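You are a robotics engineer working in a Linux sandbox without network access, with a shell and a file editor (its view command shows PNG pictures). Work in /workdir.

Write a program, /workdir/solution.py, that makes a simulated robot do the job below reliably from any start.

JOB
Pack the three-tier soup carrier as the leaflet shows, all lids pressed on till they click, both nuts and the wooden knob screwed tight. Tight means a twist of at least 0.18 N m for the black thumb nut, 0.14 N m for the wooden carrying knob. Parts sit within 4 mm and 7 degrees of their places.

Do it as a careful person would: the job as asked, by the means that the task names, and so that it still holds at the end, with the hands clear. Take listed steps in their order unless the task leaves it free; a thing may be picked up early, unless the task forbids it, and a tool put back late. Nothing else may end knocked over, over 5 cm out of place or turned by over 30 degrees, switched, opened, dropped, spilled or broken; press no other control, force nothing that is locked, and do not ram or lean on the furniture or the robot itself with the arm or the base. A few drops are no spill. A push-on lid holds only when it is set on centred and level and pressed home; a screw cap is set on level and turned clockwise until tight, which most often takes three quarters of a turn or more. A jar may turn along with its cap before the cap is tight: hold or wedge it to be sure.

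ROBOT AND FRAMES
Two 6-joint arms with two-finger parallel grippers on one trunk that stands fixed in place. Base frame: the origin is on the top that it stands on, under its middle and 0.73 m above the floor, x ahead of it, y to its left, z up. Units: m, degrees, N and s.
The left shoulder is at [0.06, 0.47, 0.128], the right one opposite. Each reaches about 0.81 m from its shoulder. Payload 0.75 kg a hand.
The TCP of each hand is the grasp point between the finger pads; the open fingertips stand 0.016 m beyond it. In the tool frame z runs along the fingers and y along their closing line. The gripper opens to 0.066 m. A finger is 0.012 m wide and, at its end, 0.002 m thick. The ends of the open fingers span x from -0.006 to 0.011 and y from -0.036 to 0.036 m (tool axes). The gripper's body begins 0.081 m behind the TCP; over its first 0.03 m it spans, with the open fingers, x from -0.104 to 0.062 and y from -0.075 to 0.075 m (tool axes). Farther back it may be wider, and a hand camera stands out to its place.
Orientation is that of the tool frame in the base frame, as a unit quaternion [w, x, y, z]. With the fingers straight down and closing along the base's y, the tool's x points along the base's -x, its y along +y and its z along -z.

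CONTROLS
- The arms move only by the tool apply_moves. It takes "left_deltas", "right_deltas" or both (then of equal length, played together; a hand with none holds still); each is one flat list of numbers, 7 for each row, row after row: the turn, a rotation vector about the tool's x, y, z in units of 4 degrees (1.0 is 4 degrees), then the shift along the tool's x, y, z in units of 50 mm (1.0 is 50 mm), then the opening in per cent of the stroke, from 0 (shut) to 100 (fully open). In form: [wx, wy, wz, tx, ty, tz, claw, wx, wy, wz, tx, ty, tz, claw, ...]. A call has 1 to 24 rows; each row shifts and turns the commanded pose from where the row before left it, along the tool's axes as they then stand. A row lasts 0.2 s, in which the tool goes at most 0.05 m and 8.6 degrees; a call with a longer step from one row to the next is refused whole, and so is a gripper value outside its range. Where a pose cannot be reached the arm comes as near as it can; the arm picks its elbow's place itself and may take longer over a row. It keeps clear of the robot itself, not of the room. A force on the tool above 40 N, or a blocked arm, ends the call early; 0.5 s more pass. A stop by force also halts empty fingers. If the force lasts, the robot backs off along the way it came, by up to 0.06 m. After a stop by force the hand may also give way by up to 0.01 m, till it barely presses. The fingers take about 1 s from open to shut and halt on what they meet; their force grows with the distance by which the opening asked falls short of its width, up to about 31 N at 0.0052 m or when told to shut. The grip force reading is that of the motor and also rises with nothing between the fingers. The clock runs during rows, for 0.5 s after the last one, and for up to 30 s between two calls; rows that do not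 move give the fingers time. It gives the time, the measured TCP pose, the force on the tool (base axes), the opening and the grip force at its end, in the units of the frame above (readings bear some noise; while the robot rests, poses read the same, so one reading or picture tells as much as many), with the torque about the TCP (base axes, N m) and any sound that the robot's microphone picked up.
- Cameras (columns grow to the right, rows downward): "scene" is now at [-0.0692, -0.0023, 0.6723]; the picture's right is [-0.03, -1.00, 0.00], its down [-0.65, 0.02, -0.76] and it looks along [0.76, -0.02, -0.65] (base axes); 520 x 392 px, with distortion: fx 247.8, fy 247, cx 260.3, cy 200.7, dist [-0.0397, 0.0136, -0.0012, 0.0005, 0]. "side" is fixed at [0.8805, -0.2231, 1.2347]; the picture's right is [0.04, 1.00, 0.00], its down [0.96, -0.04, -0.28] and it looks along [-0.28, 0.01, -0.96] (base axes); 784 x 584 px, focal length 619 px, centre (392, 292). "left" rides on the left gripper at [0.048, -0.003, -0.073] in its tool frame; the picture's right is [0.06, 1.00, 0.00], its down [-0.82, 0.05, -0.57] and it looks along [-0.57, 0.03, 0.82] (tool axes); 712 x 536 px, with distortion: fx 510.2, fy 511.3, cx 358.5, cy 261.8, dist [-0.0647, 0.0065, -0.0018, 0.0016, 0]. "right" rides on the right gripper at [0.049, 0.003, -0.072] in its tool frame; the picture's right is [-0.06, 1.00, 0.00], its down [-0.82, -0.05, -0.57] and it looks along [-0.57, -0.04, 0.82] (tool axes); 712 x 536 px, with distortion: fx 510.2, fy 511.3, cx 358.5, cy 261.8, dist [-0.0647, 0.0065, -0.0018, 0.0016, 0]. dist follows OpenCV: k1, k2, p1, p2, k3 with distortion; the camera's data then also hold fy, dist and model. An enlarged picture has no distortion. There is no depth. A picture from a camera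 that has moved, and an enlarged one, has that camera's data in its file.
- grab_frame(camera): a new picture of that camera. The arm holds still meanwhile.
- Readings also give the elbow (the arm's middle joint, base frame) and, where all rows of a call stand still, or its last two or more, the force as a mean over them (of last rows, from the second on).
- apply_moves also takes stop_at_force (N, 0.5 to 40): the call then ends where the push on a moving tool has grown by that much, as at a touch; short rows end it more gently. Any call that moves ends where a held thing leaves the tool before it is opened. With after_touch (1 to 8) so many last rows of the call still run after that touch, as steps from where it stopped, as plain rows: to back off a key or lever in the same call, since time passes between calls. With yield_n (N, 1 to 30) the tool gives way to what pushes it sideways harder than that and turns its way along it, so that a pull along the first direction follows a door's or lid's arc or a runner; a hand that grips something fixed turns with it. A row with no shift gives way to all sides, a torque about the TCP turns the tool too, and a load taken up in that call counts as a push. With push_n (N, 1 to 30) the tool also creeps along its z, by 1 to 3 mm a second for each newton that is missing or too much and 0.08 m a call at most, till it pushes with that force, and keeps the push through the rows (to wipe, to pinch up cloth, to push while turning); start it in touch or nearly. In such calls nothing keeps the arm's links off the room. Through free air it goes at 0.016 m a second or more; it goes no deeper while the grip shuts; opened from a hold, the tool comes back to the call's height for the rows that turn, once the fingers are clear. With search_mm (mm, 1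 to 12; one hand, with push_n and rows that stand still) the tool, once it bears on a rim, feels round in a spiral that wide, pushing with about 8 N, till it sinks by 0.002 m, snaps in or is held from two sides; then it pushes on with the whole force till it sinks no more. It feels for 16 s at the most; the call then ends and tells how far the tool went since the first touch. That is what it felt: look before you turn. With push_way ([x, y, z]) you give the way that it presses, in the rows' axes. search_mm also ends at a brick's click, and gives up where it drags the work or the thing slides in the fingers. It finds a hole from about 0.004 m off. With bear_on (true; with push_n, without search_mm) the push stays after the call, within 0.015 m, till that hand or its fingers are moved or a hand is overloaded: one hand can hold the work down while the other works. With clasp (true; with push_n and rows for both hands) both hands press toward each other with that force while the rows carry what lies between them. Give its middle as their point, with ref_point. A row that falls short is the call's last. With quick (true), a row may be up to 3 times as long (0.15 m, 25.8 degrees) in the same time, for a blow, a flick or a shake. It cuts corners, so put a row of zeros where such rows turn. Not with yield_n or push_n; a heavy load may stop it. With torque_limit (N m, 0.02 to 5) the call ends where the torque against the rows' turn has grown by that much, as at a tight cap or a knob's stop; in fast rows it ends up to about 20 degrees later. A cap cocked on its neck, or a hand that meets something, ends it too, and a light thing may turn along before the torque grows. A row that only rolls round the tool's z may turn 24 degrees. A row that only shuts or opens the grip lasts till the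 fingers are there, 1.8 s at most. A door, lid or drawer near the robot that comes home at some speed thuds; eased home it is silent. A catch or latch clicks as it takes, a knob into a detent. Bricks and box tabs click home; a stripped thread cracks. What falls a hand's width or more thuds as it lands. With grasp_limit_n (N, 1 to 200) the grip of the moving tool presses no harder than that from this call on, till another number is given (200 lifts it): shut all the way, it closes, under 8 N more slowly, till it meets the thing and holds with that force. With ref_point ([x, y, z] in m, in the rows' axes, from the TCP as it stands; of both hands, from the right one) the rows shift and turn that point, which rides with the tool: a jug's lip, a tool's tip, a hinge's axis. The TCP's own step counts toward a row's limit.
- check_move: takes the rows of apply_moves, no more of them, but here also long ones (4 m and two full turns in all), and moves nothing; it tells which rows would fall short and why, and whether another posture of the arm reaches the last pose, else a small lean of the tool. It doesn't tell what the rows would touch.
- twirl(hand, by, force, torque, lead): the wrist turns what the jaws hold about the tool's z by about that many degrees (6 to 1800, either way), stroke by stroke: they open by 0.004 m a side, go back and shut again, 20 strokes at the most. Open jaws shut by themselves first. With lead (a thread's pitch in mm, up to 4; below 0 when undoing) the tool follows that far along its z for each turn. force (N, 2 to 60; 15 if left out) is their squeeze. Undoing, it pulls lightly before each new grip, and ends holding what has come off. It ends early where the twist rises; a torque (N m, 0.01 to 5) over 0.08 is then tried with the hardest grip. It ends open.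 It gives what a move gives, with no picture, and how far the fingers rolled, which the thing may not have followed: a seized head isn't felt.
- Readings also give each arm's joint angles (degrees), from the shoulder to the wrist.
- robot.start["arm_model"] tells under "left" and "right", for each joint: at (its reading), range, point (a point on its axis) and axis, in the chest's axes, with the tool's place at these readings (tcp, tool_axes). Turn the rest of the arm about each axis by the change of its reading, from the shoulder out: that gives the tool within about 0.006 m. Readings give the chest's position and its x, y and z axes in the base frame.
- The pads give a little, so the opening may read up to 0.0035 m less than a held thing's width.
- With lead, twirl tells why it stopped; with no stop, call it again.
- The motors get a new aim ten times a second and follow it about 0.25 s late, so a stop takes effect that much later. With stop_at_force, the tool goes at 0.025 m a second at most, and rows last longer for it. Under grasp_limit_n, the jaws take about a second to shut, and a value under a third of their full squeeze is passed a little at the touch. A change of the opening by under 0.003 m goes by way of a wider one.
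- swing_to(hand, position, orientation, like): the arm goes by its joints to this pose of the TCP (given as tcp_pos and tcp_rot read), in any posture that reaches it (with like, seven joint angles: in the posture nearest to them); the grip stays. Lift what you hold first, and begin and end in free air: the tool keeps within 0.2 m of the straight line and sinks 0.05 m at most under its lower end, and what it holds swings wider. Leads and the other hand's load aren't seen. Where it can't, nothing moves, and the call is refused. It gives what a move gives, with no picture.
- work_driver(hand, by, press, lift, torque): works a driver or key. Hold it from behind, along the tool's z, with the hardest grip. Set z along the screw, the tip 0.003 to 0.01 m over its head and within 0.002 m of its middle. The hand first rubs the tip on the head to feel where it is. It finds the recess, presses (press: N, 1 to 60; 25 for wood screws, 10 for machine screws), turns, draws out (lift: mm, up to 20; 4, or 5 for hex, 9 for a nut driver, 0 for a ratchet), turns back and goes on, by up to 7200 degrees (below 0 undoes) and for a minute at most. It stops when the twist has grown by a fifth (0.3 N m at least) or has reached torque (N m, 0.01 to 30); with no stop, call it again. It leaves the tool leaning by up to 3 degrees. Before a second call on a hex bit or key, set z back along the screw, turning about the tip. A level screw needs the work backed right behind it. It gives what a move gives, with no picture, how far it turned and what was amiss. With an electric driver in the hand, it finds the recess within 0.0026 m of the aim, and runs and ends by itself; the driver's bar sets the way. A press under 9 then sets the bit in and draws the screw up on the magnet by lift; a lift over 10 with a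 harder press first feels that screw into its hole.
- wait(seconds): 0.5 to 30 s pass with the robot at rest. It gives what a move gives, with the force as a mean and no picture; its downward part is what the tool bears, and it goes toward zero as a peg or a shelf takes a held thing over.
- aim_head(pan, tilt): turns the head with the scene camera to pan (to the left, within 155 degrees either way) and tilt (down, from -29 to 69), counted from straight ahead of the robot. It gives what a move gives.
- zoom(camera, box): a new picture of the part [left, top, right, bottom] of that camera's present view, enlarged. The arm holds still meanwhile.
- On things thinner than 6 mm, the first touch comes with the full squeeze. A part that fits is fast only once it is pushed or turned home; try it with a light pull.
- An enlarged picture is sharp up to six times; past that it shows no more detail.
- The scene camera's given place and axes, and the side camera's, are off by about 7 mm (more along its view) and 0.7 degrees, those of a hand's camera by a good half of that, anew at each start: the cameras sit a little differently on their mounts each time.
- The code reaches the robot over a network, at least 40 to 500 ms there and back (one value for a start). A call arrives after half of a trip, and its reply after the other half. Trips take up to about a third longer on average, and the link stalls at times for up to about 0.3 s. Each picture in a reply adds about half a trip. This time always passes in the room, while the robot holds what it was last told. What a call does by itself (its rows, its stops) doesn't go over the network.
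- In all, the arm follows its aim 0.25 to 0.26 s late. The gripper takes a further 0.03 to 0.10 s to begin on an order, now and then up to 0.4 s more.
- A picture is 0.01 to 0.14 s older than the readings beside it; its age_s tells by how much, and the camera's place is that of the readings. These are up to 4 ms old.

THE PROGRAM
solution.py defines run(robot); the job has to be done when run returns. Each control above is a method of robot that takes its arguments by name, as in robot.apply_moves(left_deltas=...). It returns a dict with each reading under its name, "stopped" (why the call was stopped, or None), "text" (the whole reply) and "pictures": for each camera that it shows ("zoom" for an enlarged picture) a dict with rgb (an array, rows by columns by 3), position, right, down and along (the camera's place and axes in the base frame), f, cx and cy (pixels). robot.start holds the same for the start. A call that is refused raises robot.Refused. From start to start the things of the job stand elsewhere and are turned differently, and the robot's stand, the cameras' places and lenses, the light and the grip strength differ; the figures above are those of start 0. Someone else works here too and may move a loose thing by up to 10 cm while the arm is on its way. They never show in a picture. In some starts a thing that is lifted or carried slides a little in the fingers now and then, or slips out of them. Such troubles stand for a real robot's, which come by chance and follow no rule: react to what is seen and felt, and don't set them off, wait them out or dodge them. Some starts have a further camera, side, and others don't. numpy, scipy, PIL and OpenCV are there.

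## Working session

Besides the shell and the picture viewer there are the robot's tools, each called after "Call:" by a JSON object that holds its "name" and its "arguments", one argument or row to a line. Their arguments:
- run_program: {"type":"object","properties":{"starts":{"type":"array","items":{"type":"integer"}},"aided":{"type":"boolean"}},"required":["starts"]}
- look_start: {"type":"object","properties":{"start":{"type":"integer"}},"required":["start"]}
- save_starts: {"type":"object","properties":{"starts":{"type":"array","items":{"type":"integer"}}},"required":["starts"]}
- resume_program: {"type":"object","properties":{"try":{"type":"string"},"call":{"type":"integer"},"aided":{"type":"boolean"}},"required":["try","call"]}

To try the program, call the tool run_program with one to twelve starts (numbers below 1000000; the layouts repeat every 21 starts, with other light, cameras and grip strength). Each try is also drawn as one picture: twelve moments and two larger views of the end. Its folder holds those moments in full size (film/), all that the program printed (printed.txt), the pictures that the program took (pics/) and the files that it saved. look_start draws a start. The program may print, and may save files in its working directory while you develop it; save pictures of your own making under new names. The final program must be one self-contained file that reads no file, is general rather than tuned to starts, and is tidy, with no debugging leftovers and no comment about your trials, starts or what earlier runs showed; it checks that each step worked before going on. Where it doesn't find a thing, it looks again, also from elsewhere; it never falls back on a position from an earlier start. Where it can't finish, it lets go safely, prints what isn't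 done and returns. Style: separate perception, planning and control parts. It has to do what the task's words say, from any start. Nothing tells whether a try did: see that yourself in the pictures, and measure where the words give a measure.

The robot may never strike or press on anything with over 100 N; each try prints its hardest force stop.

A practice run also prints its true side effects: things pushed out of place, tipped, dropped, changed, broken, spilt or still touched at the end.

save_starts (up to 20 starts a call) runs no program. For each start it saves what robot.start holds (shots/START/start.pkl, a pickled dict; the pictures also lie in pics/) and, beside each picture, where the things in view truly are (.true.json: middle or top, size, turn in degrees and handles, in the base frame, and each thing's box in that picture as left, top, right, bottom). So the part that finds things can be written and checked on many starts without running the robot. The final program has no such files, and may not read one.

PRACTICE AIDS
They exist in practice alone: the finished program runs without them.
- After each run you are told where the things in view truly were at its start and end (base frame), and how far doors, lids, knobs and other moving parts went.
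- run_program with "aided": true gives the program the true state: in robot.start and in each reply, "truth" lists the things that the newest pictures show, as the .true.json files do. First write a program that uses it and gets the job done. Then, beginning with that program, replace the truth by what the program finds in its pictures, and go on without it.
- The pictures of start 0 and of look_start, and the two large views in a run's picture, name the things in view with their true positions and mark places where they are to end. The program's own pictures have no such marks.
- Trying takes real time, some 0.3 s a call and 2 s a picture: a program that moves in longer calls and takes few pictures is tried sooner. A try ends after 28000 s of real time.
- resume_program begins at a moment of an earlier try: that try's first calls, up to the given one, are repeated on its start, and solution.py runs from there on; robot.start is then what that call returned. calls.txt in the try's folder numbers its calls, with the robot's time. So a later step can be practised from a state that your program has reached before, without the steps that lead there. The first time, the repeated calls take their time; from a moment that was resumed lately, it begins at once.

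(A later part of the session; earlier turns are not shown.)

```bash
cd /workdir && cat src/k_skills.py src/l_job.py dev/harness.py dev/fake.py
```

```text
from j_looking import *

# =============================================================================
# Control: taking, placing, pressing and screwing
# =============================================================================

SQUEEZES = {ROLL: 3, POT: 14, PHIAL: 14}
HOVER, PROBE = 3 * MM, 3.5 * MM


def guide_points(thing):
    """The points of a held thing that have to meet their places, in the tool frame."""
    reach = ROD_X * MM if thing.kind.period and thing.kind is not SPOON else 0
    return apply(thing.relative, [[reach, 0, 0], [-reach, 0, 0]])


def height_over(thing, place):
    return (apply(thing.parent.pose, guide_points(thing))[:, 2] - place.pose[2, 3]).max()


def fits_grip(kind, grip, opening):
    """Tells whether shut fingers stand as they do around such a thing."""
    least = 0.6 * grip.width if kind is ROLL else max(grip.width - 6 * MM, 0.4 * grip.width)
    return least < opening < grip.width + 4 * MM


class Worker:
    """The skills of the hands. Each one checks its result, and raises Unable where that is not as it should be."""

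    def __init__(self, robot):
        self.driver = Driver(robot)
        self.looker = Looker(self.driver)
        self.world, self.filter, self.hands = self.driver.world, self.driver.world.filter, self.driver.hands

    def check(self, hand, thing, spread, all_eyes=False):
        """Looks at a thing that may have moved by spread, and then allows for more; tells whether it was found."""
        for stretch in (1, 4):
            self.filter.loosen(thing, stretch * spread)
            if self.looker.look(thing, hand, all_eyes or stretch > 1):
                return True
        return False

    def check_held(self, hand, spread, all_eyes=False):
        if not fits_grip(hand.held.kind, hand.grip, hand.arm.opening) or not self.check(hand, hand.held, spread, all_eyes):
            raise Unable(f"the {hand.held.name} is not in the hand as it should be")

    def check_standing(self, hand, thing, spread, all_eyes=False):
        if not self.check(hand, thing, spread, all_eyes):
            self.looker.strays.add(thing)
        if self.looker.strays:
            raise Unable(f"the {next(iter(self.looker.strays)).name} is not where it was")

    def inspect(self, hand, thing, tool, spread, all_eyes=False):
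        """Takes the open hand, turned about as the tool pose, to where it sees a thing well, and checks the thing."""
        hand.opening = FULL_OPENING
        middle = (thing.middle + apply(tool, PAD)) / 2
        self.looker.go_to_any(hand, viewpoints(self.world, hand.arm, middle, thing.kind.shape.radius, tool))
        self.check_standing(hand, thing, spread, all_eyes)

    def reach_for(self, hand, thing, end, opening):
        """Brings the open fingers down around a thing, with a last look on the way."""
        hand.opening, grip = opening, inverse(thing.pose) @ end.tool
        self.driver.travel(hand, shifted(end.tool, end.rise * UP))
        for rise in (min(end.rise, 0.025), 0):
            tool = shifted(end.tool, apply(thing.pose @ grip, PAD) - apply(end.tool, PAD) + rise * UP)
            self.driver.slide(hand, tool)
            self.driver.settle(hand, tool, [PAD], (1.8 if rise and end.cost < 1.2 else 1.1) * MM)
            if rise and thing.kind in SMALL_KINDS:
                self.check_standing(hand, thing, sigmas(0.3, 0.1, 0.1, 0.1))

    def take(self, move):
        thing, grip, hand = move.thing, move.grip, self.hands[move.arm]
        self.looker.use(hand)
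        self.inspect(hand, thing, move.take.tool, sigmas(0.7, 0.1, 0.2, 0.7))
        end = plan_end(self.world, hand.arm, thing, likenesses(thing.kind, thing.pose), grip, SPREAD_TO_TAKE)
        self.reach_for(hand, thing, end, grip.width + SPREAD_TO_TAKE)
        self.driver.set_fingers([hand], 0, SQUEEZES.get(thing.kind, 200))
        if not fits_grip(thing.kind, grip, hand.arm.opening):
            self.driver.set_fingers([hand], grip.width + SPREAD_TO_TAKE)
            raise Unable(f"the fingers missed the {thing.name}")
        self.note_grasp(hand, thing, grip)
        self.driver.lift(hand, end.tool[2, 3] + end.rise)
        self.check_held(hand, sigmas(1.5, 1.5, 3, 3), thing.kind not in SMALL_KINDS)
        return hand

    def note_grasp(self, hand, thing, grip):
        """From now on the thing rides with the hand, drawn to the middle between the fingers."""
        self.filter.attach(thing, hand.arm)
        thing.relative = nearest_likeness(thing.kind, thing.relative, inverse(grip.tool))
        thing.relative = shifted(thing.relative, apply(thing.relative @ grip.tool, PAD) * [0, -1, 0])
        thing.guise = squashed(ROLL, hand.arm.opening) if thing.kind is ROLL else None
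        hand.held, hand.grip, thing.seated = thing, grip, False
        hand.arm.load = (thing.kind.mass, apply(thing.relative, thing.kind.shape.middle))

    def note_release(self, hand, base):
        self.filter.attach(hand.held, base)
        hand.held.guise = hand.held = hand.grip = hand.arm.load = None

    def bring_over(self, hand, move):
        """Takes the held thing to above its goal; returns the end there."""
        thing = hand.held
        poses = likenesses(thing.kind, move.goal, 0 if move.last else move.grip.slouch)
        end = plan_end(self.world, hand.arm, thing, poses, move.grip._replace(tool=inverse(thing.relative)), SPREAD_TO_LEAVE)
        self.driver.travel(hand, shifted(end.tool, end.rise * UP))
        return end

    def hover(self, hand, gate):
        """The tool pose that has the held thing just over a gate."""
        thing, arm = hand.held, hand.arm
        q = arm.joints(nearest_likeness(thing.kind, gate.pose, thing.pose) @ inverse(thing.relative))
        if q is None:
            raise Unable("the place is out of reach")
        return arm.tool(arm.lowered(q, -HOVER))

    def lower(self, hand, place, level):
        """Lowers the held thing to a level above a place, or until it bears on something."""
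        for _ in range(2):
            if height_over(hand.held, place) > level + 0.7 * MM:
                self.driver.sink(hand, height_over(hand.held, place) - level)

    def pass_gate(self, hand, gate):
        """Lines the held thing up over an edge and lowers it past; tells whether it went."""
        thing = hand.held
        self.check_held(hand, sigmas(0.3, 0.3, 0.4, 0.4), True)
        self.driver.settle(hand, self.hover(hand, gate), guide_points(thing), 0.35 * gate.play)
        self.lower(hand, gate, -PROBE)
        self.check_held(hand, sigmas(0.7, 1, 1.5, 1), thing.kind not in SMALL_KINDS)
        if height_over(thing, gate) + thing.kind.foot * tilt_of(inverse(gate.pose) @ thing.pose) < -0.3 * PROBE:
            return True
        self.driver.sink(hand, height_over(thing, gate) - HOVER - MM)
        self.filter.loosen(gate.base, sigmas(0.5, 0.05, 0.1, 0.1))
        return False

    def insert(self, hand, seat, drop):
        """Lowers the held thing through the gates of its seat, to drop above it."""
        thing = hand.held
        self.check_held(hand, sigmas(1, 1, 1.5, 1.5), True)
        for gate in seat.gates:
            if gate.pose[2, 3] > seat.pose[2, 3] + drop + MM:
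                self.driver.slide(hand, shifted(self.hover(hand, gate), HOVER * UP))
                if not any(self.pass_gate(hand, gate) for _ in range(7)):
                    raise Unable(f"the {thing.name} does not go in")
        tool = shifted(nearest_likeness(thing.kind, seat.pose, thing.pose), drop * UP) @ inverse(thing.relative)
        if hand.arm.pose[2, 3] > tool[2, 3] + 0.035:
            self.driver.slide(hand, shifted(tool, HOVER * UP), 0.35)
        if thing.kind not in (NUT, KNOB, POT_LID, STEEL_LID):
            self.driver.settle(hand, tool, guide_points(thing), min(seat.play, 0.8 * MM if thing.kind is ROLL else 1), MM, 8 if drop else 2)

    def press(self, hand, seat):
        """Presses the held lid home, ever harder until it clicks."""
        clicks = self.driver.clicks
        self.lower(hand, seat, 2 * MM)
        for force in (8, 13, 18, 24):
            if self.driver.clicks == clicks:
                self.driver.push(hand, force)
                print('  PUSH', force, difference(hand.held.pose, nearest_likeness(hand.held.kind, seat.pose, hand.held.pose)) / np.repeat([MM, DEG], 3), np.array(self.driver.reading[hand.side + '_ft_force']))
        self.driver.fix_aim(hand)

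    def screw(self, hand, seat):
        thing, arm, grip = hand.held, hand.arm, hand.grip
        UN = np.repeat([MM, DEG], 3)
        def tell(*a):
            print('  SCREW', *a, 'q6 %.0f' % (arm.q[5] / DEG), difference(thing.pose, nearest_likeness(thing.kind, seat.pose, thing.pose)) / UN, 'tool', (arm.pose[:3, 3] - seat.pose[:3, 3]) / MM, 'F', np.array(self.driver.reading[hand.side + '_ft_force']), 'T %.2f' % (self.driver.reading[hand.side + '_ft_torque'] @ arm.pose[:3, 2]), 'yaw %.1f' % (yaw_of(seat.pose) / DEG))
        self.lower(hand, seat, 6 * MM)
        middle = np.clip(arm.q[5], -60 * DEG, 60 * DEG)
        axes = arm.pose[:3, :3] @ rot_z(middle - 100 * DEG - arm.q[5])
        self.driver.set_fingers([hand], 0, 14)
        tell('start')
        for stroke in range(7):
            stopped = None
            while not stopped and arm.q[5] < middle + 90 * DEG:
                stopped = self.driver.roll(hand, min(middle + 100 * DEG - arm.q[5], 100 * DEG), 8 * DEG, torque_limit=0.1)
                self.check(hand, thing, sigmas(0.7, 1, 2, 1))
                tell('run')
            if stopped:
                for limit in (0.15, 0.25, 0.35):
                    self.driver.fix_aim(hand)
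                    self.driver.set_fingers([hand], 0, 22)
                    tell('before')
                    self.driver.roll(hand, min(30 * DEG, 170 * DEG - arm.q[5]), 1.5 * DEG, torque_limit=limit)
                    tell('tight', limit)
                self.filter.loosen(self.world.of(FRAME)[0], sigmas(1, 0.01, 0.01, 1))
                self.check(hand, thing, sigmas(0.7, 1, 2, 1), True)
                tell('end')
                self.driver.fix_aim(hand)
                return
            self.driver.set_fingers([hand], grip.width + SPREAD_TO_TAKE)
            self.note_release(hand, seat.base)
            self.driver.fix_aim(hand)
            self.driver.roll(hand, middle - 100 * DEG - arm.q[5], 20 * DEG)
            self.check(hand, thing, sigmas(0.7, 1, 2, 1))
            tell('open')
            centre = apply(thing.pose, apply(grip.tool, PAD * UP) * UP)
            self.driver.settle(hand, make_pose(centre - axes @ (PAD * UP), axes), [PAD], 0.8 * MM)
            self.driver.set_fingers([hand], 0, 14)
            self.note_grasp(hand, thing, grip)
            self.driver.sink(hand, 1.5 * MM)

    def let_go(self, hand, end, place, base=None):
        """Leaves the held thing at a place, and checks how it has come to rest."""
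        thing = hand.held
        self.driver.set_fingers([hand], hand.grip.width + SPREAD_TO_LEAVE)
        self.note_release(hand, base)
        pose = make_pose([*thing.pose[:2, 3], place[2, 3]], nearest_likeness(thing.kind, place, thing.pose)[:3, :3])
        thing.relative = inverse(base.pose) @ pose if base else pose
        self.driver.lift(hand, end.tool[2, 3] + end.rise)
        self.inspect(hand, thing, end.tool, sigmas(1.5, 1, 1.5, 1.5), True)

    def put_down(self, hand, end):
        """Sets the held thing down at a resting place."""
        thing = hand.held
        goal = end.tool @ thing.relative
        self.driver.travel(hand, shifted(end.tool, end.rise * UP))
        self.check(hand, thing, sigmas(1, 1, 1.5, 1.5))
        self.driver.slide(hand, shifted(goal, -0.5 * MM * UP) @ inverse(thing.relative), 0.35)
        slouch = hand.grip.slouch
        self.let_go(hand, end, shifted(goal @ make_pose(axes=rot_y(-slouch)), -UP * thing.kind.foot * np.sin(slouch)))

    def carry(self, frame, station):
        """Lifts the frame by its rods with both hands, and sets it down at the station."""
        grips = {self.hands[arm]: grip for arm, grip in plan_carry(self.world, frame, station).items()}
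        self.looker.busy = set(grips)
        for hand, grip in grips.items():
            self.inspect(hand, frame, frame.pose @ grip.tool, sigmas(0.7, 0.1, 0.05, 0.7))
        for hand, grip in grips.items():
            self.reach_for(hand, frame, End(0, frame.pose @ grip.tool, ROD_RISE), 0.035)
        try:
            self.driver.set_fingers(grips, 0)
            if not all(fits_grip(FRAME, grip, hand.arm.opening) for hand, grip in grips.items()):
                raise Unable("the fingers missed the frame")
            legs = carrying_legs(grips, frame.pose, station)
            for hand in grips:
                hand.arm.load = (FRAME.mass / 2, PAD)
            self.driver.follow(legs, 0.35)
            frame.relative = station
        finally:
            for hand in grips:
                hand.arm.load = None
            self.driver.relax(grips)
            self.driver.set_fingers(grips, 0.04)
        for hand in grips:
            self.driver.lift(hand, hand.arm.pose[2, 3] + ROD_RISE)
        for hand, grip in grips.items():
            self.inspect(hand, frame, frame.pose @ grip.tool, sigmas(2, 0.1, 0.05, 1.5))

    def recover(self):
        """After a mishap: frees the hands, and finds whatever has strayed."""
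        for hand in self.looker.busy:
            if hand.held and not fits_grip(hand.held.kind, hand.grip, hand.arm.opening):
                self.looker.strays.add(hand.held)
                hand.opening = hand.grip.width + SPREAD_TO_LEAVE
                self.note_release(hand, None)
            self.driver.lift(hand, hand.arm.pose[2, 3] + clearing_rise(Room(self.world, hand.arm), hand.load))
            if hand.held:
                self.put_down(hand, plan_rest(self.world, hand.arm, hand.held, hand.grip._replace(tool=inverse(hand.held.relative))))
        while self.looker.strays:
            self.looker.find_again(next(iter(self.looker.strays)))
from k_skills import *

# =============================================================================
# The job
# =============================================================================

TRIES = 7


class Job:
    """Sets the frame where the hands can work in it, and packs it step by step."""

    def __init__(self, robot):
        self.worker = Worker(robot)
        self.world = self.worker.world
        self.frame = self.world.of(FRAME)[0]
        self.plan, self.seats = None, []

    def persist(self, step, *arguments):
        """Repeats a step until it tells that it is done, recovering from mishaps on the way."""
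        trouble = None
        for _ in range(TRIES):
            try:
                if trouble:
                    self.worker.recover()
                    trouble = None
                if step(*arguments):
                    return
            except Unable as mishap:
                trouble = mishap
        raise trouble or Unable("it does not come right")

    def set_aside(self, thing):
        move = plan_move(self.world, thing, self.plan.finishes[thing.kind], self.plan.reserved)
        hand = self.worker.take(move)
        self.worker.put_down(hand, self.worker.bring_over(hand, move))
        return True

    def move_frame(self):
        for thing in self.world.of(*SMALL_KINDS):
            if thing.found and self.plan.in_the_way(thing):
                self.persist(self.set_aside, thing)
        self.worker.carry(self.frame, self.plan.station)
        return True

    def fill(self, seat):
        """Makes one move toward filling a seat; tells whether it is filled."""
        if seat.filled:
            return True
        thing = seat.part = seat.part or loose(self.world, seat.kind)[0]
        move = plan_move(self.world, thing, last_stop(rooms_without(self.world, thing), seat))
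        drop = move.goal[2, 3] - seat.pose[2, 3]
        hand = self.worker.take(move)
        end = self.worker.bring_over(hand, move)
        if not move.last:
            self.worker.put_down(hand, end)
            return False
        self.worker.insert(hand, seat, drop)
        if seat.kind in (POT_LID, STEEL_LID):
            self.worker.press(hand, seat)
        if seat.kind in (NUT, KNOB):
            self.worker.screw(hand, seat)
        self.worker.let_go(hand, end, seat.pose, seat.base)
        thing.seated = True
        return seat.filled

    def run(self):
        self.worker.looker.survey()
        self.mark('surveyed')
        self.go_on()

    def go_on(self):
        if not self.plan:
            self.plan = plan_station(self.world)
            for thing in self.plan.early:
                self.persist(self.set_aside, thing)
            self.persist(self.move_frame)
            for thing in self.plan.late:
                if thing not in self.plan.early:
                    self.persist(self.set_aside, thing)
            self.mark('carried')
        for number, seat in enumerate(leaflet_seats(self.frame)):
            if number < len(self.seats):
                seat.part = self.seats[number].part
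                continue
            self.persist(self.fill, seat)
            seat.part.seated = True
            self.seats.append(seat)
            self.mark('done')

    def mark(self, name):
        pass
"""Dev wrapper: logging to log.txt, overlays in ov/, checkpoints for resume."""
import os;os.environ['OMP_NUM_THREADS']=os.environ['OPENBLAS_NUM_THREADS']='1'
import sys,pickle,time,re,glob,shutil,traceback
if os.path.basename(os.getcwd())!='workdir' and not os.path.exists('src'): shutil.copytree('/workdir/src','src',ignore=shutil.ignore_patterns('__pycache__'))
sys.path.insert(0,os.path.abspath('src'));sys.dont_write_bytecode=True
from l_job import *
import c_parts,l_job,k_skills,h_grips,j_looking
cv2.setNumThreads(1);np.set_printoptions(precision=1,suppress=True,linewidth=200,floatmode='fixed')
class S: n=0;clock=0;log=None;robot=None;job=None;last=None;cams={}
UN=np.repeat([MM,DEG],3)
def f1(v): return '['+' '.join('%.1f'%x for x in np.ravel(v))+']'
def log(*a):
    if S.log is None: S.log=open('log.txt','w',buffering=1)
    print(S.n,'%.0fs'%S.clock,*[f1(x) if isinstance(x,np.ndarray) else x for x in a],file=S.log)
class Spy:
    def __init__(s,r): s.r=r;s.start=r.start;s.Refused=r.Refused
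    def __getattr__(s,name):
        def f(**a):
            S.n+=1
            try: r=getattr(s.r,name)(**a)
            except s.Refused as e: log('REFUSED',name,e);raise
            S.last=r
            if 'clock' in r:
                S.clock=r['clock']
                ex=[x for x in r['text'].split('\n') if not re.match(r'(clock|left_|right_|chest|head pan|left joints allow|right joints allow|stops so far)',x) and 'mean' not in x]
                if ex: log('TEXT',name,ex)
            return r
        return f
class P(pickle.Pickler):
    def persistent_id(s,o):
        if isinstance(o,Kind): return next((k for k,v in vars(c_parts).items() if v is o),'sq%f'%(2*o.shape.high[1]))
        if isinstance(o,Spy): return 'robot'
        if isinstance(o,(Patch,Shape)): return 'none'
class U(pickle.Unpickler):
    def persistent_load(s,k): return S.robot if k=='robot' else None if k=='none' else squashed(ROLL,float(k[2:])) if k[:2]=='sq' else getattr(c_parts,k)
def mark(job,name):
    if 'clock' not in S.last: job.worker.driver.call('wait',seconds=.5)
    os.makedirs('ck',exist_ok=True);P(open(f'ck/{S.n}_{S.clock:.1f}_{name}.pkl','wb')).dump(job);log('MARK',name,'cpu',round(time.process_time()))
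    if name=='surveyed': P(open('world.pkl','wb')).dump(job.world);log('missing',[t.name for t in job.world.things if not t.found])
def wrapm(cls,name,before=None,after=None):
    o=getattr(cls,name)
    def f(*a,**k):
        c=before and before(*a,**k)
        r=o(*a,**k)
        if after: after(c,r,*a,**k)
        return r
    setattr(cls,name,f)
def overlay(W,v,fits):
    im=v.rgb[...,::-1].copy();p=Patch.__new__(Patch);p.view,p.pose,p.rgb,p.f,p.centre=v,v.pose,v.rgb,v.f,v.centre
    for t,f in fits.items():
        px=p.outline((t.guise or t.kind).shape,t.pose,f.things[v],4)[1]
        for x,y in np.rint(px).astype(int): im[y,x]=(0,255,0) if f.good else (0,0,255)
    os.makedirs('ov',exist_ok=True);cv2.imwrite(f'ov/{S.n}.jpg',im,[cv2.IMWRITE_JPEG_QUALITY,92,cv2.IMWRITE_JPEG_SAMPLING_FACTOR,cv2.IMWRITE_JPEG_SAMPLING_FACTOR_444])
def obs(c,fits,W,v,things):
    if getattr(S,'target',None) not in fits: return
    f=fits[S.target];bad=[f'{t.name} q{g.quality:.2f} v{g.seen:.2f} s{g.surprise:.0f}' for t,g in fits.items() if t is not S.target and not g.good and g.seen>.3]
    log('    see',v.camera.name,S.target.name,'ok' if f.good else 'BAD',f'q{f.quality:.2f} v{f.seen:.2f} s{f.surprise:.1f}',f.change/UN,f'+{sum(g.good for g in fits.values())-f.good}',*bad);overlay(W,v,fits)
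wrapm(World,'observe',None,obs)
wrapm(Looker,'look',lambda s,t,*a,**k:setattr(S,'target',t),lambda *a,**k:setattr(S,'target',None))
wrapm(Driver,'settle',lambda s,h,tool,pts,*a:(S.n,(apply(h.arm.pose,pts)-apply(tool,pts)).mean(0)/MM),lambda c,r,s,h,tool,pts,*a:log('    settle',S.n-c[0],c[1],'->',(apply(h.arm.pose,pts)-apply(tool,pts)).mean(0)/MM) if S.n>c[0] else 0)
wrapm(Driver,'sink',lambda s,h,d:apply(h.arm.pose,PAD),lambda c,r,s,h,d:log('    sink %.1f'%(d/MM),(apply(h.arm.pose,PAD)-c)/MM,'F',np.array(s.reading[h.side+'_ft_force'])))
wrapm(Driver,'set_fingers',None,lambda c,r,s,hs,o,*a,**k:o or log('    fingers',np.array([h.arm.opening/MM for h in hs])))
def gdesc(g): return 'pitch %.0f at %s'%(np.arctan2(-g.tool[2,0],-g.tool[2,2])/DEG,f1(g.tool[:3,3]/MM))
wrapm(Worker,'take',lambda s,m:log('MOVE',m.thing.name,s.hands[m.arm].side,gdesc(m.grip),'cost %.1f/%.1f'%(m.take.cost,m.cost),m.thing.pose[:3,3]/MM,'tilt %.0f'%(tilt_of(m.thing.pose)/DEG),'->',m.goal[:3,3]/MM,'SEAT' if m.last else 'rest'))
wrapm(Worker,'pass_gate',None,lambda c,r,s,h,g,*a:log('  gate',r,difference(h.held.pose,nearest_likeness(h.held.kind,g.pose,h.held.pose))/UN))
wrapm(Driver,'relax',lambda s,hs:[log('    force',np.array(s.reading[h.side+'_ft_force']),'z %.1f'%(h.arm.pose[2,3]/MM)) for h in hs])
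wrapm(Job,'fill',None,lambda c,r,j,s:s.part.found and s.part.parent is s.base and log('SEAT',s.kind.name,r,difference(s.part.pose,nearest_likeness(s.kind,s.pose,s.part.pose))/UN))
k_skills.print=l_job.print=log
def rec(c,r,s,aims,**k):
    with open('servo.pkl','ab') as f:
        for h in aims: pickle.dump(dict(n=S.n,t0=c[1],t=S.clock,side=h.side,q0=c[0][h][0],aim0=c[0][h][1],aims=np.array(aims[h]),q=h.arm.q,tau=h.arm.chain.weight_torques(h.arm.q,h.arm.load),who=[x.name for x in traceback.extract_stack()[-6:-1]],opt=k,ft=np.r_[s.reading[h.side+'_ft_force'],s.reading[h.side+'_ft_torque']]),f)
wrapm(Driver,'play',lambda s,aims,**k:({h:(h.arm.q,h.aim) for h in aims},S.clock),rec)
oi=Unable.__init__
def ui(s,*a): oi(s,*a);traceback.extract_stack()[-3].name=='go_to_any' or log('UNABLE',*a,[f.name for f in traceback.extract_stack()[-5:-1]])
Unable.__init__=ui
Job.mark=mark
def load(robot):
    S.robot=Spy(robot);S.last=robot.start;S.clock=robot.start['clock']
    for f in sorted(glob.glob('/workdir/runs/*/ck/*.pkl'),key=lambda f:(round(abs(float(os.path.basename(f).split('_')[1])-S.clock),1),-os.path.getmtime(f)))[:6]:
        job=U(open(f,'rb')).load();r=job.worker.driver.reading
        if max(norm(np.subtract(r[h+'_tcp_pos'],robot.start[h+'_tcp_pos'])) for h in SIDES)<.003:
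            S.n=int(os.path.basename(f).split('_')[0]);S.job=job;vars(job.worker.driver).setdefault('clicks',0);log('resumed',f);return job
    raise Exception('no checkpoint')
def main(robot,resume=None):
    try:
        if robot.start['clock']>1: job=load(robot);(resume or Job.go_on)(job)
        else: S.robot=Spy(robot);S.job=Job(S.robot);S.job.run()
    except Exception: log(traceback.format_exc()[-900:]);print(traceback.format_exc()[-100:])
"""blind dry run: python dev/fake.py S  (log in /tmp/fakeS/log.txt)"""
import sys;sys.path.insert(0,'/workdir/dev')
from harness import *
import harness
class Fake:
    class Refused(Exception): pass
    def __init__(s,W):
        s.C={h:a.chain for h,a in W.arms.items()};s.q={h:a.q.copy() for h,a in W.arms.items()};s.cmd={h:s.C[h].tool(s.q[h]) for h in SIDES};s.o={h:FULL_OPENING for h in SIDES};s.t=0;s.W=W;s.width=0;s.start=s.read()
    def read(s):
        r=dict(clock=s.t,stopped=None,text='clock')
        for h in SIDES:
            T,Pp,_=s.C[h].links(s.q[h]);r.update({h+'_tcp_pos':T[:3,3],h+'_tcp_rot':np.roll(Rotation.from_matrix(T[:3,:3]).as_quat(),1),h+'_elbow':Pp[2],h+'_opening':s.o[h],h+'_joint angles':np.insert(s.q[h]*JOINT_SIGNS[h]/DEG,2,0),h+'_ft_force':np.zeros(3),h+'_ft_torque':np.zeros(3)})
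        return r
    def swing_to(s,hand,position,orientation,like): s.cmd[hand]=make_pose(position,Rotation.from_quat(np.roll(orientation,-1)).as_matrix());return s.apply_moves(**{hand+'_deltas':[0]*6+[s.o[hand]/FULL_OPENING*100]})
    def wait(s,seconds): s.t+=seconds;return s.read()
    def apply_moves(s,**a):
        for h in SIDES:
            R=np.reshape(a.get(h+'_deltas',[]),(-1,7));assert len(R)<=24
            if len(R): s.t+=len(R)*.2+.8
            for r in R:
                assert norm(r[3:6])<=1 and (norm(r[:3])*4<=8.6*(1+2*a.get('quick',0)) or abs(r[2])<=6 and norm(r[[0,1,3,4,5]])<1e-6),r
                s.cmd[h]=s.cmd[h]@make_pose(r[3:6]*.05,rotation(r[:3]*4*DEG));c=s.C[h].joints(s.cmd[h]);t=s.C[h].weight_torques(c,s.W.arms[h].load);c=c+GIVE*t;b=FRICTION+LOADED_FRICTION*abs(t)
                s.q[h]=np.clip(s.q[h],c-b,c+b);s.o[h]=r[6]/100*FULL_OPENING or s.width
        return s.read()
if __name__=='__main__':
  for st in sys.argv[1:]:
    W=U(open(sorted(glob.glob(f'/workdir/runs/*_start{st}/world.pkl'))[-1],'rb')).load();os.makedirs(f'/tmp/fake{st}',exist_ok=True);os.chdir(f'/tmp/fake{st}');S.log=None;S.n=0
    F=Fake(W);S.robot=Spy(F)
    def dinit(s,robot): s.robot,s.reading,s.world=robot,F.start,W;s.hands={a:Hand(h,a) for h,a in W.arms.items()}
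    def linit(s,d): s.driver,s.world,s.busy,s.strays=d,W,set(),set()
    Driver.__init__=dinit;Looker.__init__=linit;Looker.survey=lambda s:0;Looker.look=lambda *a,**k:True;Job.mark=lambda *a:0;Driver.push=lambda *a:True
    wrapm(Worker,'take',lambda s,m:setattr(F,'width',m.grip.width-MM));wrapm(Worker,'carry',lambda *a:setattr(F,'width',.009))
    if os.path.exists('/workdir/dev/fakex.py'): exec(open('/workdir/dev/fakex.py').read())
    t=time.time()
    try: Job(S.robot).run()
    except Exception: print(traceback.format_exc()[-600:])
    L=open('log.txt').read();print(st,'calls',S.n,'sim',round(F.t),'cpu',round(time.time()-t),'moves',L.count('MOVE'),[l for l in L.split('\n') if 'UNABLE' in l][:8])
```

```bash
cd /workdir && cat src/g_paths.py src/b_kinematics.py
```

```text
from f_world import *

# =============================================================================
# Planning: clearance and paths
# =============================================================================

FAR = 0.02
TRAVEL_MARGIN = 0.018
WALL_Y = 0.625
FINGER_CORNERS = np.vstack([solid.corners for solid in FINGERS[1].solids])
PALM_CORNERS = np.vstack([solid.corners for solid in PALM.solids])
HAND_SKINS = {shape: shape.surface(8 * MM, 15 * MM) for shape in (*FINGERS.values(), PALM)}
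LINK_SKIN = unit(grid([-1] * 3, [1] * 3, 0.5)) * LINK_RADIUS
ARM_BASE_SKIN = Lathe([(0, -128), (105, -128), (105, -108), (70, -108), (70, -40), (50, 25), (0, 25)]).surface(0.015, 0.015)


class Unable(Exception):
    """A step cannot be done as it was meant to be."""


class Room:
    """What one arm has to keep clear of: the things as they stand now, and any further points."""

    def __init__(self, world, arm, but=None, with_other_arm=True, further=()):
        self.arm = arm
        points = [apply(thing.pose, thing.kind.skin) for thing in world.known()
                  if thing is not but and thing.kind is not BOARD and not thing.rides_on(arm)]
        points += [*further, *(other.chain.shoulder + ARM_BASE_SKIN for other in world.arms.values())]
        for other in (other for other in world.arms.values() if with_other_arm and other is not arm):
            points += [apply(pose, HAND_SKINS[shape]) for shape, pose in hand_solids(other.pose, other.opening)]
            points += [bone + LINK_SKIN for bone in other.chain.bones(other.q)]
        self.points = np.vstack(points)
        self.columns = np.array(self.points.T, np.float32, order="C")
        self.tree = cKDTree(self.points, balanced_tree=False)
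        self.boards = [inverse(board.pose) for board in world.of(BOARD) if board.found]

    def above_ground(self, points):
        """The distance of each point from the table, the boards and the wall."""
        gaps = np.minimum(points[:, 2], WALL_Y - points[:, 1])
        for board in self.boards if gaps.min() < FAR + BOARD_TOP else ():
            gaps = np.minimum(gaps, BOARD.shape.solids[0].distance(apply(board, points)))
        return gaps

    def around_hand(self, tool, opening):
        """The clearances of the fingers from things, of the fingers from the ground, and of the palm."""
        back = inverse(tool).astype(np.float32)
        x, y, z = back[:3, :3] @ self.columns + back[:3, 3:]
        near = np.flatnonzero((np.abs(x + 0.025) < 0.107) & (np.abs(y) < 0.095) & (np.abs(z + 0.08) < 0.116))
        x, y, z = x[near], np.abs(y[near]), z[near]
        corners = FINGER_CORNERS + [0, opening / 2, 0]
        ground = self.above_ground(apply(tool, np.vstack([corners, corners * [1, -1, 1], PALM_CORNERS])))
        return (FINGERS[1].distance(np.array([x, y - opening / 2, z]).T, FAR), ground[:2 * len(corners)].min(),
                min(PALM.distance(np.array([x, y, z]).T, FAR), ground[2 * len(corners):].min()))

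    def around_links(self, q):
        return self.tree.query(self.arm.chain.bones(q)[4:], distance_upper_bound=FAR + LINK_RADIUS)[0].min() - LINK_RADIUS

    def clearance(self, q, opening, load):
        """The clearance of the whole arm; load is None, or the kind of a held thing with its pose in the tool frame."""
        tool = self.arm.tool(q)
        least = min(*self.around_hand(tool, opening), self.around_links(q))
        if load:
            points = apply(tool @ load[1], load[0].surface[::2])
            least = min(least, self.tree.query(points, distance_upper_bound=FAR)[0].min(), self.above_ground(points).min())
        return least


def wrist_of(tool):
    return tool[:3, 3] - WRIST_TO_TCP * tool[:3, 2]


def follow(arm, tools):
    """The joint path through a row of tool poses, or None if the arm cannot follow them."""
    path = []
    for tool in tools:
        q = arm.joints(tool)
        if q is None or path and np.abs(q - path[-1]).max() > 30 * DEG:
            return None
        path.append(q)


def line(arm, end):
    """The joint path that takes the tool straight to a pose, or None."""
    change = difference(end, arm.pose)
    count = int(norm(change[:3]) / 0.01 + norm(change[3:]) / (5 * DEG)) + 2
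    path = follow(arm, (changed(arm.pose, change * share) for share in np.linspace(0, 1, count)[1:]))
    return None if path is None else np.vstack([arm.q, path])


def clearing_rise(room, load):
    """How far the hand has to go straight up to be clear of everything."""
    for rise in np.arange(0, 0.2, 0.01):
        q = room.arm.joints(shifted(room.arm.pose, rise * UP))
        if q is not None and room.clearance(q, room.arm.opening, load) > TRAVEL_MARGIN / 2:
            break
    return rise


def leg(arm, start, end, level):
    """The joint path between two postures; with level, a held thing is not tipped on the way."""
    first, last = arm.tool(start), arm.tool(end)
    shares = np.linspace(0, 1, int(norm(last[:3, 3] - first[:3, 3]) / 0.02 + np.abs(end - start).max() / (10 * DEG)) + 2)
    path = start + np.outer(shares, end - start)
    if level is None:
        return path
    tools = []
    for q, share in zip(path, shares):
        tool = arm.tool(q)
        up = unit((1 - share) * first[:3, :3] @ level + share * last[:3, :3] @ level)
        axes = shortest_turn(tool[:3, :3] @ level, up) @ tool[:3, :3]
        wrist = np.r_[wrist_of(tool)[:2], (1 - share) * wrist_of(first)[2] + share * wrist_of(last)[2]]
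        tools.append(make_pose(wrist + WRIST_TO_TCP * axes[:, 2], axes))
    return follow(arm, tools)


def detours(arm, q):
    """Postures with the tool raised and drawn in from where q has it."""
    tool = arm.tool(q)
    inward = unit((arm.chain.shoulder - tool[:3, 3]) * [1, 1, 0])
    postures = (arm.joints(shifted(tool, inward * back + UP * rise))
                for back in (0, 0.05, 0.14) for rise in (0, 0.03, 0.065, 0.12, 0.2, 0.28)
                if back + rise > 0 and tool[2, 3] + rise < 0.42)
    return [posture for posture in postures if posture is not None]


def route(room, start, end, opening, load):
    """A short way between two postures, as a list of joint paths, with the widest margin that there is room for."""
    for margin in TRAVEL_MARGIN * np.array([1, 0.6, 0.3]):
        if paths := route_with_margin(room, start, end, opening, load, margin):
            return paths
    raise Unable("there is no clear way")


def route_with_margin(room, start, end, opening, load, margin):
    arm = room.arm
    nodes = np.array([start, end, *detours(arm, start), *detours(arm, end)])
    places = np.array([arm.tool(q)[:3, 3] for q in nodes])
    lengths = norm(places[:, None] - places) + 0.05 * norm(nodes[:, None] - nodes) + 0.04
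    lengths *= 1 + 3 * bool(load) * (places[:, None, 2] + places[:, 2])
    tight = np.array([room.clearance(q, opening, load) for q in nodes[:2]]) - 2 * MM

    def clear(q):
        away = norm(arm.tool(q)[:3, 3] - places[:2]) + 0.05 * norm(q - nodes[:2])
        return room.clearance(q, opening, load) > min(margin, *(tight + 0.12 * away))

    for node in (node for node, q in enumerate(nodes) if not clear(q)):
        lengths[node] = lengths[:, node] = 0
    legs = {}
    while True:
        before = dijkstra(lengths, indices=0, return_predecessors=True)[1]
        if before[1] < 0:
            return None
        steps = [(before[1], 1)]
        while steps[0][0] != 0:
            steps.insert(0, (before[steps[0][0]], steps[0][0]))
        for step in (step for step in steps if step not in legs):
            path = leg(arm, *nodes[list(step)], load[1][:3, 2] if load else None)
            if path is None or not all(clear(q) for q in (*path[2:-1:3], *path[1:-1:3], *path[3:-1:3])):
                lengths[step] = 0
                break
            legs[step] = path
        else:
            return [legs[step] for step in steps]
from a_geometry import *

# -----------------------------------------------------------------------------
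# The arms and the hands
# -----------------------------------------------------------------------------

UPPER_ARM = np.array([0.05955, 0.0, 0.3])
FOREARM = 0.3
WRIST_TO_TCP = 0.19974
TOOL_AXES = rot_y(np.pi / 2)
JOINT_LOW = np.array([-120, -23, 21, -150, 8, -172]) * DEG
JOINT_HIGH = np.array([120, 68, 168, 150, 121, 172]) * DEG
SHOULDER, WRIST_ROLL = np.eye(6)[[1, 5]]
LINK_RADIUS = 0.04
BONE_SHARES = np.vstack([np.linspace([1, 0, 0], [0, 1, 0], 7, endpoint=False), np.linspace([0, 1, 0], [0, 0, 1], 9)])
CAMERA_IN_TOOL = np.array([0.048, 0.0, -0.073])
CAMERA_PITCH = 35 * DEG
FULL_OPENING = 0.0659
TIP = np.array([0.004, 0.0, 0.0155])

# Sections through a finger: its z, its span in x, and its span in y from the tip's inner face.
FINGER_SECTIONS = ((15.5, (-1.2, 9.2), (0, 1.8)), (-33, (-19, 18.5), (4.5, 23.5)),
                   (-42, (-24, 28), (5.5, 26)), (-55, (-29, 29), (7, 27)), (-81, (-22, 22), (7, 27)))


def finger_shape(sign):
    corners = [[(x, sign * y, z) for x in xs for y in ys] for z, xs, ys in FINGER_SECTIONS]
    return Shape(Hull(np.vstack(corners[:2])), Hull(np.vstack(corners[1:])))


def slab(outline, half_width):
    return Hull([(x, y, z) for x, z in outline for y in (-half_width, half_width)])


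FINGERS = {sign: finger_shape(sign) for sign in (1, -1)}
PALM = Shape(
    Hull([(x * sx, y * sy, z) for x, y, z in ((22, 75, -81), (22, 75, -112), (24, 25, -81), (33, 25, -122))
          for sx in (1, -1) for sy in (1, -1)]),
    slab([(40, -79), (53, -70), (62, -83), (49, -92)], 12),
    slab([(-101.5, -95.7), (-63.5, -113.5), (-73, -134), (-111, -116.5)], 22),
    slab([(-25, -112), (-66, -120), (-73, -140), (-25, -150)], 16),
    box((-32, 32), (-30, 30), (-175, -120)))


def hand_solids(tool, opening):
    """The shapes of a hand, each with its pose."""
    return [(shape, tool @ make_pose([0, sign * opening / 2, 0])) for sign, shape in FINGERS.items()] + [(PALM, tool)]


class Chain:
    """The nominal kinematics of one arm, with the same joint signs on both sides."""

    def __init__(self, shoulder):
        self.shoulder = np.array(shoulder, float)

    def links(self, q):
        """The tool's pose, and a point on and the direction of each joint's axis."""
        waist = rot_z(q[0])
        upper = waist @ rot_y(q[1])
        fore = upper @ rot_y(q[2] - np.pi / 2)
        rolled = fore @ rot_x(q[3])
        hand = rolled @ rot_y(q[4])
        elbow = self.shoulder + upper @ UPPER_ARM
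        wrist = elbow + fore[:, 0] * FOREARM
        tool = make_pose(wrist + hand[:, 0] * WRIST_TO_TCP, hand @ rot_x(q[5]) @ TOOL_AXES)
        points = np.array([self.shoulder, self.shoulder, elbow, wrist, wrist, wrist])
        axes = np.array([UP, waist[:, 1], waist[:, 1], fore[:, 0], rolled[:, 1], hand[:, 0]])
        return tool, points, axes

    def tool(self, q):
        return self.links(q)[0]

    def bones(self, q):
        """Points along the upper arm and the forearm."""
        return BONE_SHARES @ self.links(q)[1][1:4]

    def jacobian(self, q):
        tool, points, axes = self.links(q)
        return np.vstack([np.cross(axes, tool[:3, 3] - points).T, axes.T])

    def weight_torques(self, q, load=None):
        """The torque of gravity on each joint; load is (mass, place in the tool frame)."""
        tool, points, axes = self.links(q)
        masses = [(0.8, 0.3 * points[1] + 0.7 * points[2], 2), (0.85, 0.4 * points[2] + 0.6 * points[3], 3),
                  (0.95, apply(tool, [0, 0, -0.13]), 6)]
        if load is not None:
            masses.append((load[0], apply(tool, load[1]), 6))
        torques = np.zeros(6)
        for mass, place, count in masses:
            arms = place - points[:count]
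            torques[:count] += 9.81 * mass * (arms[:, 0] * axes[:count, 1] - arms[:, 1] * axes[:count, 0])
        return torques

    def joints(self, tool):
        """The elbow-up joint angles for a tool pose, or None if it is out of reach."""
        hand = tool[:3, :3] @ TOOL_AXES.T
        wrist = tool[:3, 3] - hand[:, 0] * WRIST_TO_TCP - self.shoulder
        span, upper = norm(wrist), norm(UPPER_ARM)
        if not 0.05 < span < upper + FOREARM:
            return None
        crook = np.arctan2(UPPER_ARM[0], UPPER_ARM[2])
        waist = np.arctan2(wrist[1], wrist[0])
        lift = np.arccos((upper ** 2 + span ** 2 - FOREARM ** 2) / (2 * upper * span))
        shoulder = np.arctan2(norm(wrist[:2]), wrist[2]) - lift - crook
        elbow = np.arccos((span ** 2 - upper ** 2 - FOREARM ** 2) / (2 * upper * FOREARM)) + crook
        rest = (rot_z(waist) @ rot_y(shoulder + elbow - np.pi / 2)).T @ hand
        return np.array([waist, shoulder, elbow, np.arctan2(rest[1, 0], -rest[2, 0]),
                         np.arccos(np.clip(rest[0, 0], -1, 1)), np.arctan2(rest[0, 1], rest[0, 2])])
```

```bash
cd /workdir && grep -n "^def \|^class \|    def " src/a_geometry.py && cat dev/ed.py dev/off3.py dev/st.py dev/tr.py lg && ls runs | tail -30 && du -sh runs && df -h . | tail -1
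```

```text
28:def rank(option):
33:def norm(v):
37:def unit(v):
41:def wrap(angle, period=2 * np.pi):
45:def skew(v):
49:def rot_x(a):
54:def rot_y(a):
59:def rot_z(a):
64:def rotation(vector):
68:def rotation_vector(matrix):
72:def shortest_turn(a, b):
78:def make_pose(position=(0, 0, 0), axes=None):
86:def inverse(pose):
90:def apply(pose, points):
94:def shifted(pose, shift):
98:def changed(pose, change):
102:def difference(pose, origin):
107:def lever(arm):
114:def yaw_of(pose):
118:def tilt_of(pose):
122:def along_line(a, b, step):
127:def grid(low, high, step):
133:class Lathe:
136:    def __init__(self, profile, at=(0, 0)):
145:    def edges(self, eye, step):
168:    def surface(self, fine, coarse):
174:    def hides(self, eye, points):
193:    def distance(self, points):
205:class Hull:
208:    def __init__(self, corners):
222:    def edges(self, eye, step):
228:    def surface(self, fine, coarse):
235:    def hides(self, eye, points, margin=0.0):
241:    def distance(self, points):
245:class Balls:
248:    def __init__(self, centres, radius):
252:    def hides(self, eye, points, margin=0.0):
258:    def distance(self, points):
262:def ring(radius, height, count=12):
267:def box(xs, ys, zs):
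271:def tube(inner, outer, bottom, top, at=(0, 0)):
275:class Shape:
278:    def __init__(self, *solids):
285:    def edges(self, pose, eye, step):
290:    def surface(self, fine, coarse):
295:    def hides(self, pose, eye, points, **margin):
301:        def near(thing):
313:    def distance(self, points, limit):
def sub(f,a,b):
    import glob
    f=glob.glob(f'/workdir/src/{f}*.py')[0] if len(f)==1 else f
    s=open(f).read();assert s.count(a)==1,(f,s.count(a),a);open(f,'w').write(s.replace(a,b))
def redef(f,name,new):
    """replace a def/class (name or Class.method) by new text"""
    import glob,ast
    f=glob.glob(f'/workdir/src/{f}*.py')[0];s=open(f).read();n=ast.parse(s)
    for part in name.split('.'): n=[x for x in n.body if getattr(x,'name',0)==part][0]
    L=s.split('\n');a=min([n.lineno]+[d.lineno for d in n.decorator_list])-1
    L[a:n.end_lineno+(0 if new else 1)]=new.strip('\n').split('\n') if new else [];open(f,'w').write('\n'.join(L))
from crop import *
def survey(s):
    W,H,V=load(s);T=[time.time()];A=H[1:]+V
    W.sketch(H[0],H[1:]);m0=[t.name for t in W.things if not t.found];T+=[time.time()]
    for f in(W.calibrate,W.review,W.complete): f(A);T+=[time.time()]
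    print(s,'times',np.diff(T),m0,'missing',[t.name for t in W.things if not t.found],[f'{t.name} {t.score:.2f}' for t in W.known() if t.score<.52 and t.kind not in(BOARD,LEAFLET)])
    for v in A: W.enter(v)
    return W,H,V
NAMES={'carrier frame':FRAME,'blue tin':BLUE_TIN,'green tin':GREEN_TIN,'red soup tin':RED_TIN,'carrier yoke':YOKE,'carrier spoon':SPOON,'chutney lid':POT_LID,'chutney pot':POT,'mini roll':ROLL,'oil phial':PHIAL}
def compare(W,T):
    P=[]
    for t in T:
        c=[u for u in W.of(NAMES[t['name']]) if u.found]
        if c: u=min(c,key=lambda u:norm(u.middle-t['centre']));P.append((u,t))
    a=np.array([u.middle for u,t in P]);b=np.array([t['centre'] for u,t in P]);ok=norm(a-b)<.025
    R=Rotation.align_vectors(b[ok]-b[ok].mean(0),a[ok]-a[ok].mean(0))[0];e=R.apply(a-a[ok].mean(0))+b[ok].mean(0)-b
    print('  scale%',round(100*np.sum(e[ok]*(b[ok]-b[ok].mean(0)))/np.sum((b[ok]-b[ok].mean(0))**2),2),(a-b)[ok].mean(0)*1e3,'rms',np.sqrt((e[ok]**2).mean(0))*1e3,[f"{u.name} {d*1e3} {tilt_of(u.pose)/DEG:.0f}/{t['tilt']}" for (u,t),d in zip(P,e) if norm(d)>.002 or abs(tilt_of(u.pose)/DEG-t['tilt'])>3])
if __name__=='__main__':
    for s in map(int,sys.argv[1:]):
        W,H,V=survey(s);compare(W,truth(s))
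        for v in H+V: v.scaled={}
        pickle.dump([t.relative for t in W.things]+[[v.pose for v in H+V]]+[{h:W.cameras[h].relative for h in SIDES}],open(f'/tmp/sv{s}.pkl','wb'))
import os;os.environ['OMP_NUM_THREADS']=os.environ['OPENBLAS_NUM_THREADS']='1'
import sys,pickle,time,glob,importlib;sys.path.insert(0,'/workdir/src');sys.path.insert(0,'/workdir/dev')
from h_grips import *
import c_parts
np.set_printoptions(precision=2,suppress=True,linewidth=200);cv2.setNumThreads(1)
class U(pickle.Unpickler):
    def persistent_load(s,k): return getattr(c_parts,k)
def world(s): return U(open(sorted(glob.glob(f'/workdir/runs/*_start{s}/world.pkl'))[-1],'rb')).load()
import json,glob
def truth(s):
    U={}
    for f in glob.glob(f'/workdir/shots/{s%21}/pics/*.true.json'):
        for t in json.load(open(f))['things']: U[t['name'],tuple(t['centre'])]=t
    return list(U.values())
#!/bin/bash
# lg [run number] [start]: log of a run
d=$(ls -d /workdir/runs/${1:-*}_start${2:-*} | tail -1); cut -c1-${W:-190} $d/log.txt | grep -v MARK
014_start5
014_start6
014_start7
014_start8
014_start9
015_start0
016_start0
017_start0
018_start0
019_start0
020_start0
021_start0
021_start1
021_start3
021_start5
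022_start3
023_start3
024_start0
024_start3
024_start5
025_start0
025_start3
026_start3
027_start3
028_start12
028_start14
028_start15
028_start17
028_start18
028_start19
2.1G	runs
/dev/vda        252G  3.7G   78G   5% /
```

```bash
cd /workdir && grep MARK runs/028_start15/log.txt runs/021_start3/log.txt | head -20; cat dev/off.py | head -48; cat dev/crop.py | head -30; sed -n 1,27p src/a_geometry.py
```

```text
runs/028_start15/log.txt:54 121s MARK surveyed cpu 175
runs/028_start15/log.txt:119 245s MARK carried cpu 186
runs/028_start15/log.txt:213 397s MARK yoke cpu 193
runs/021_start3/log.txt:54 128s MARK surveyed cpu 46
runs/021_start3/log.txt:141 289s MARK carried cpu 60
runs/021_start3/log.txt:188 358s MARK done cpu 64
runs/021_start3/log.txt:227 413s MARK done cpu 66
runs/021_start3/log.txt:275 477s MARK done cpu 69
runs/021_start3/log.txt:315 538s MARK done cpu 72
runs/021_start3/log.txt:351 597s MARK done cpu 75
runs/021_start3/log.txt:454 715s MARK done cpu 85
runs/021_start3/log.txt:504 782s MARK done cpu 89
runs/021_start3/log.txt:582 899s MARK done cpu 94
import os;os.environ['OMP_NUM_THREADS']=os.environ['OPENBLAS_NUM_THREADS']='1'
import sys,time;sys.path.insert(0,'/workdir/dev');sys.path.insert(0,'/workdir/src')
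from f_world import *
import k0,pickle
from stair import fq
from tr import truth
cv2.setNumThreads(1)
def load(s):
    st,log=pickle.load(open(f'/workdir/runs/009_start{s}/log.pkl','rb'))
    arms={h:ArmModel(Chain(k0.SH[h]),fq(st,h)) for h in SIDES}
    cams={h:Camera(h,inverse(arms[h].pose)@read_camera_pose(st['pictures'][h]),arms[h]) for h in SIDES}
    cams['scene']=Camera('scene',read_camera_pose(log[3]['r']['pictures']['scene']))
    V=[]
    for l in log:
        r=l['r']
        if 'clock' in r: po={h:(fq(r,h),r[h+'_opening']) for h in SIDES}
        if l['tag'][:3] in('pic','zoo'): V.append(View(list(r['pictures'].values())[0],cams[l['tag'].split()[1]],po))
    W=World(arms,cams);g=grid([.3,-.5],[.7,.5],.01);g=np.c_[g,0*g[:,0]]
    for c in cams.values(): c.table_colour=table_colour([v for v in V if v.camera is c],g)
    return W,V[:6],V[6:]
def draw(W,v,fits=None,sc=1):
    im=cv2.resize(v.rgb[...,::-1],None,fx=sc,fy=sc,interpolation=cv2.INTER_CUBIC);p=v.whole(1)
    for t in W.known():
        if not v.shows(apply(t.pose,t.kind.surface)).any(): continue
        _,px,_,_=p.outline(t.kind.shape,t.pose,W.solids(t),4/sc);f=fits and fits.get(t)
        c=(0,255,0) if not f or f.good else (0,0,255)
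        for x,y in np.rint((px+.5)*sc-.5).astype(int): im[y,x]=c
        if len(px) and f: cv2.putText(im,f'{f.quality:.2f}/{f.surprise:.0f}',(px.mean(0)*sc).astype(int),0,.4,(255,0,0))
    v.scaled={}
    return im
def sheet(ims,cols,name='a'):
    h=max(i.shape[0] for i in ims);w=max(i.shape[1] for i in ims);M=np.zeros(((len(ims)+cols-1)//cols*h,cols*w,3),'u1')
    for k,i in enumerate(ims): M[k//cols*h:,k%cols*w:][:i.shape[0],:i.shape[1]]=i
    cv2.imwrite(f'/workdir/v/{name}.png',M)
def detect(W,H,verbose=False):
    for v in H: W.enter(v)
    spots=grid(TABLE_LOW,TABLE_HIGH,SEARCH_CELL)
    for k in (BOARD,LEAFLET,*PART_KINDS):
        t=time.time();yaws={YOKE:range(0,180,6),SPOON:(30,90,150),LEAFLET:range(-12,13,3)}.get(k,[0])
        f=W.search(k,H[:1] if k in(BOARD,LEAFLET) else H[1:],spots,[rot_z(a*DEG) for a in yaws],.25 if k in(BOARD,LEAFLET) else .42)
        rest=[m[0] for m in W.matches if W.has_room(k,m[1])]
        if verbose: print(k.name,' '.join(f'{x.score:.2f}' for x in f),'MISSING'*(len(f)<k.count),f'({max(rest+[0]):.2f})',end='; ')
if __name__=='__main__':
    for s in map(int,sys.argv[1:]):
        t=time.time();W,H,V=load(s);print('\n',s,end=' ');detect(W,H,True);print(round(time.time()-t))
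        sheet([draw(W,v) for v in H],3,f'det{s}')
from off2 import *
def calibrated(s):
    W,H,V=cached(s)
    for v in H[1:]: W.observe(v,W.known())
    V=V[8:]+V[:8]
    for i,v in enumerate(V):
        if i<2: W.find_bearings(v)
        W.observe(v,order(W,v))
    for v in H+V: W.enter(v)
    return W,H,V
def crops(W,V,t,n=4,size=340,rad=None,over=True):
    out=[];rad=rad or t.kind.shape.radius*1.15
    vs=sorted(V,key=lambda v:-v.visible(apply(t.pose,t.kind.surface),W.solids(t)).mean()**3/norm(v.eye-t.middle)*v.f)[:n]
    for v in vs:
        c=v.project(t.middle);sc=size/2/(rad*v.f/v.depth(t.middle));M=np.array([[sc,0,size/2-sc*c[0]],[0,sc,size/2-sc*c[1]]])
        im=cv2.warpAffine(v.rgb[...,::-1],M,(size,size),flags=cv2.INTER_CUBIC);im=(255*(im/255)**.7).astype('u1')
        for u in (W.known() if over else []):
            if norm(u.middle-t.middle)>rad+u.kind.shape.radius: continue
            _,px,_,_=v.whole(1).outline(u.kind.shape,u.pose,W.solids(u),5/sc)
            for x,y in np.rint(px*sc+M[:,2]).astype(int):
                if 0<=x<size and 0<=y<size: im[y,x]=(0,255,0) if u is t else (255,100,0)
        out.append(im);v.scaled={}
    return out
if __name__=='__main__':
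    ims=[]
    for s in(7,8,13):
        W,H,V=calibrated(s);ims+=crops(W,V+H,W.of(SPOON)[0],3,300)
        ims+=crops(W,V+H,W.of(NUT)[1] if s==7 else W.of(YOKE)[0],2,300)
    sheet(ims,5)
"""Packs the three-tier soup carrier.

The file has five parts: geometry, perception, planning, control and the job.
Lengths are in metres and angles in radians; shapes are drawn in millimetres.
A pose is a 4 x 4 matrix, and a small change of one is (shift, turn) in base axes.
"""
import collections
import contextlib
import copy
import itertools

import cv2
import numpy as np
from scipy.sparse.csgraph import dijkstra
from scipy.spatial import ConvexHull, cKDTree
from scipy.spatial.transform import Rotation

MM = 0.001
DEG = np.pi / 180
UP = np.array([0.0, 0.0, 1.0])
SIDES = ("left", "right")


# =============================================================================
# Geometry: poses and solids
# =============================================================================
```

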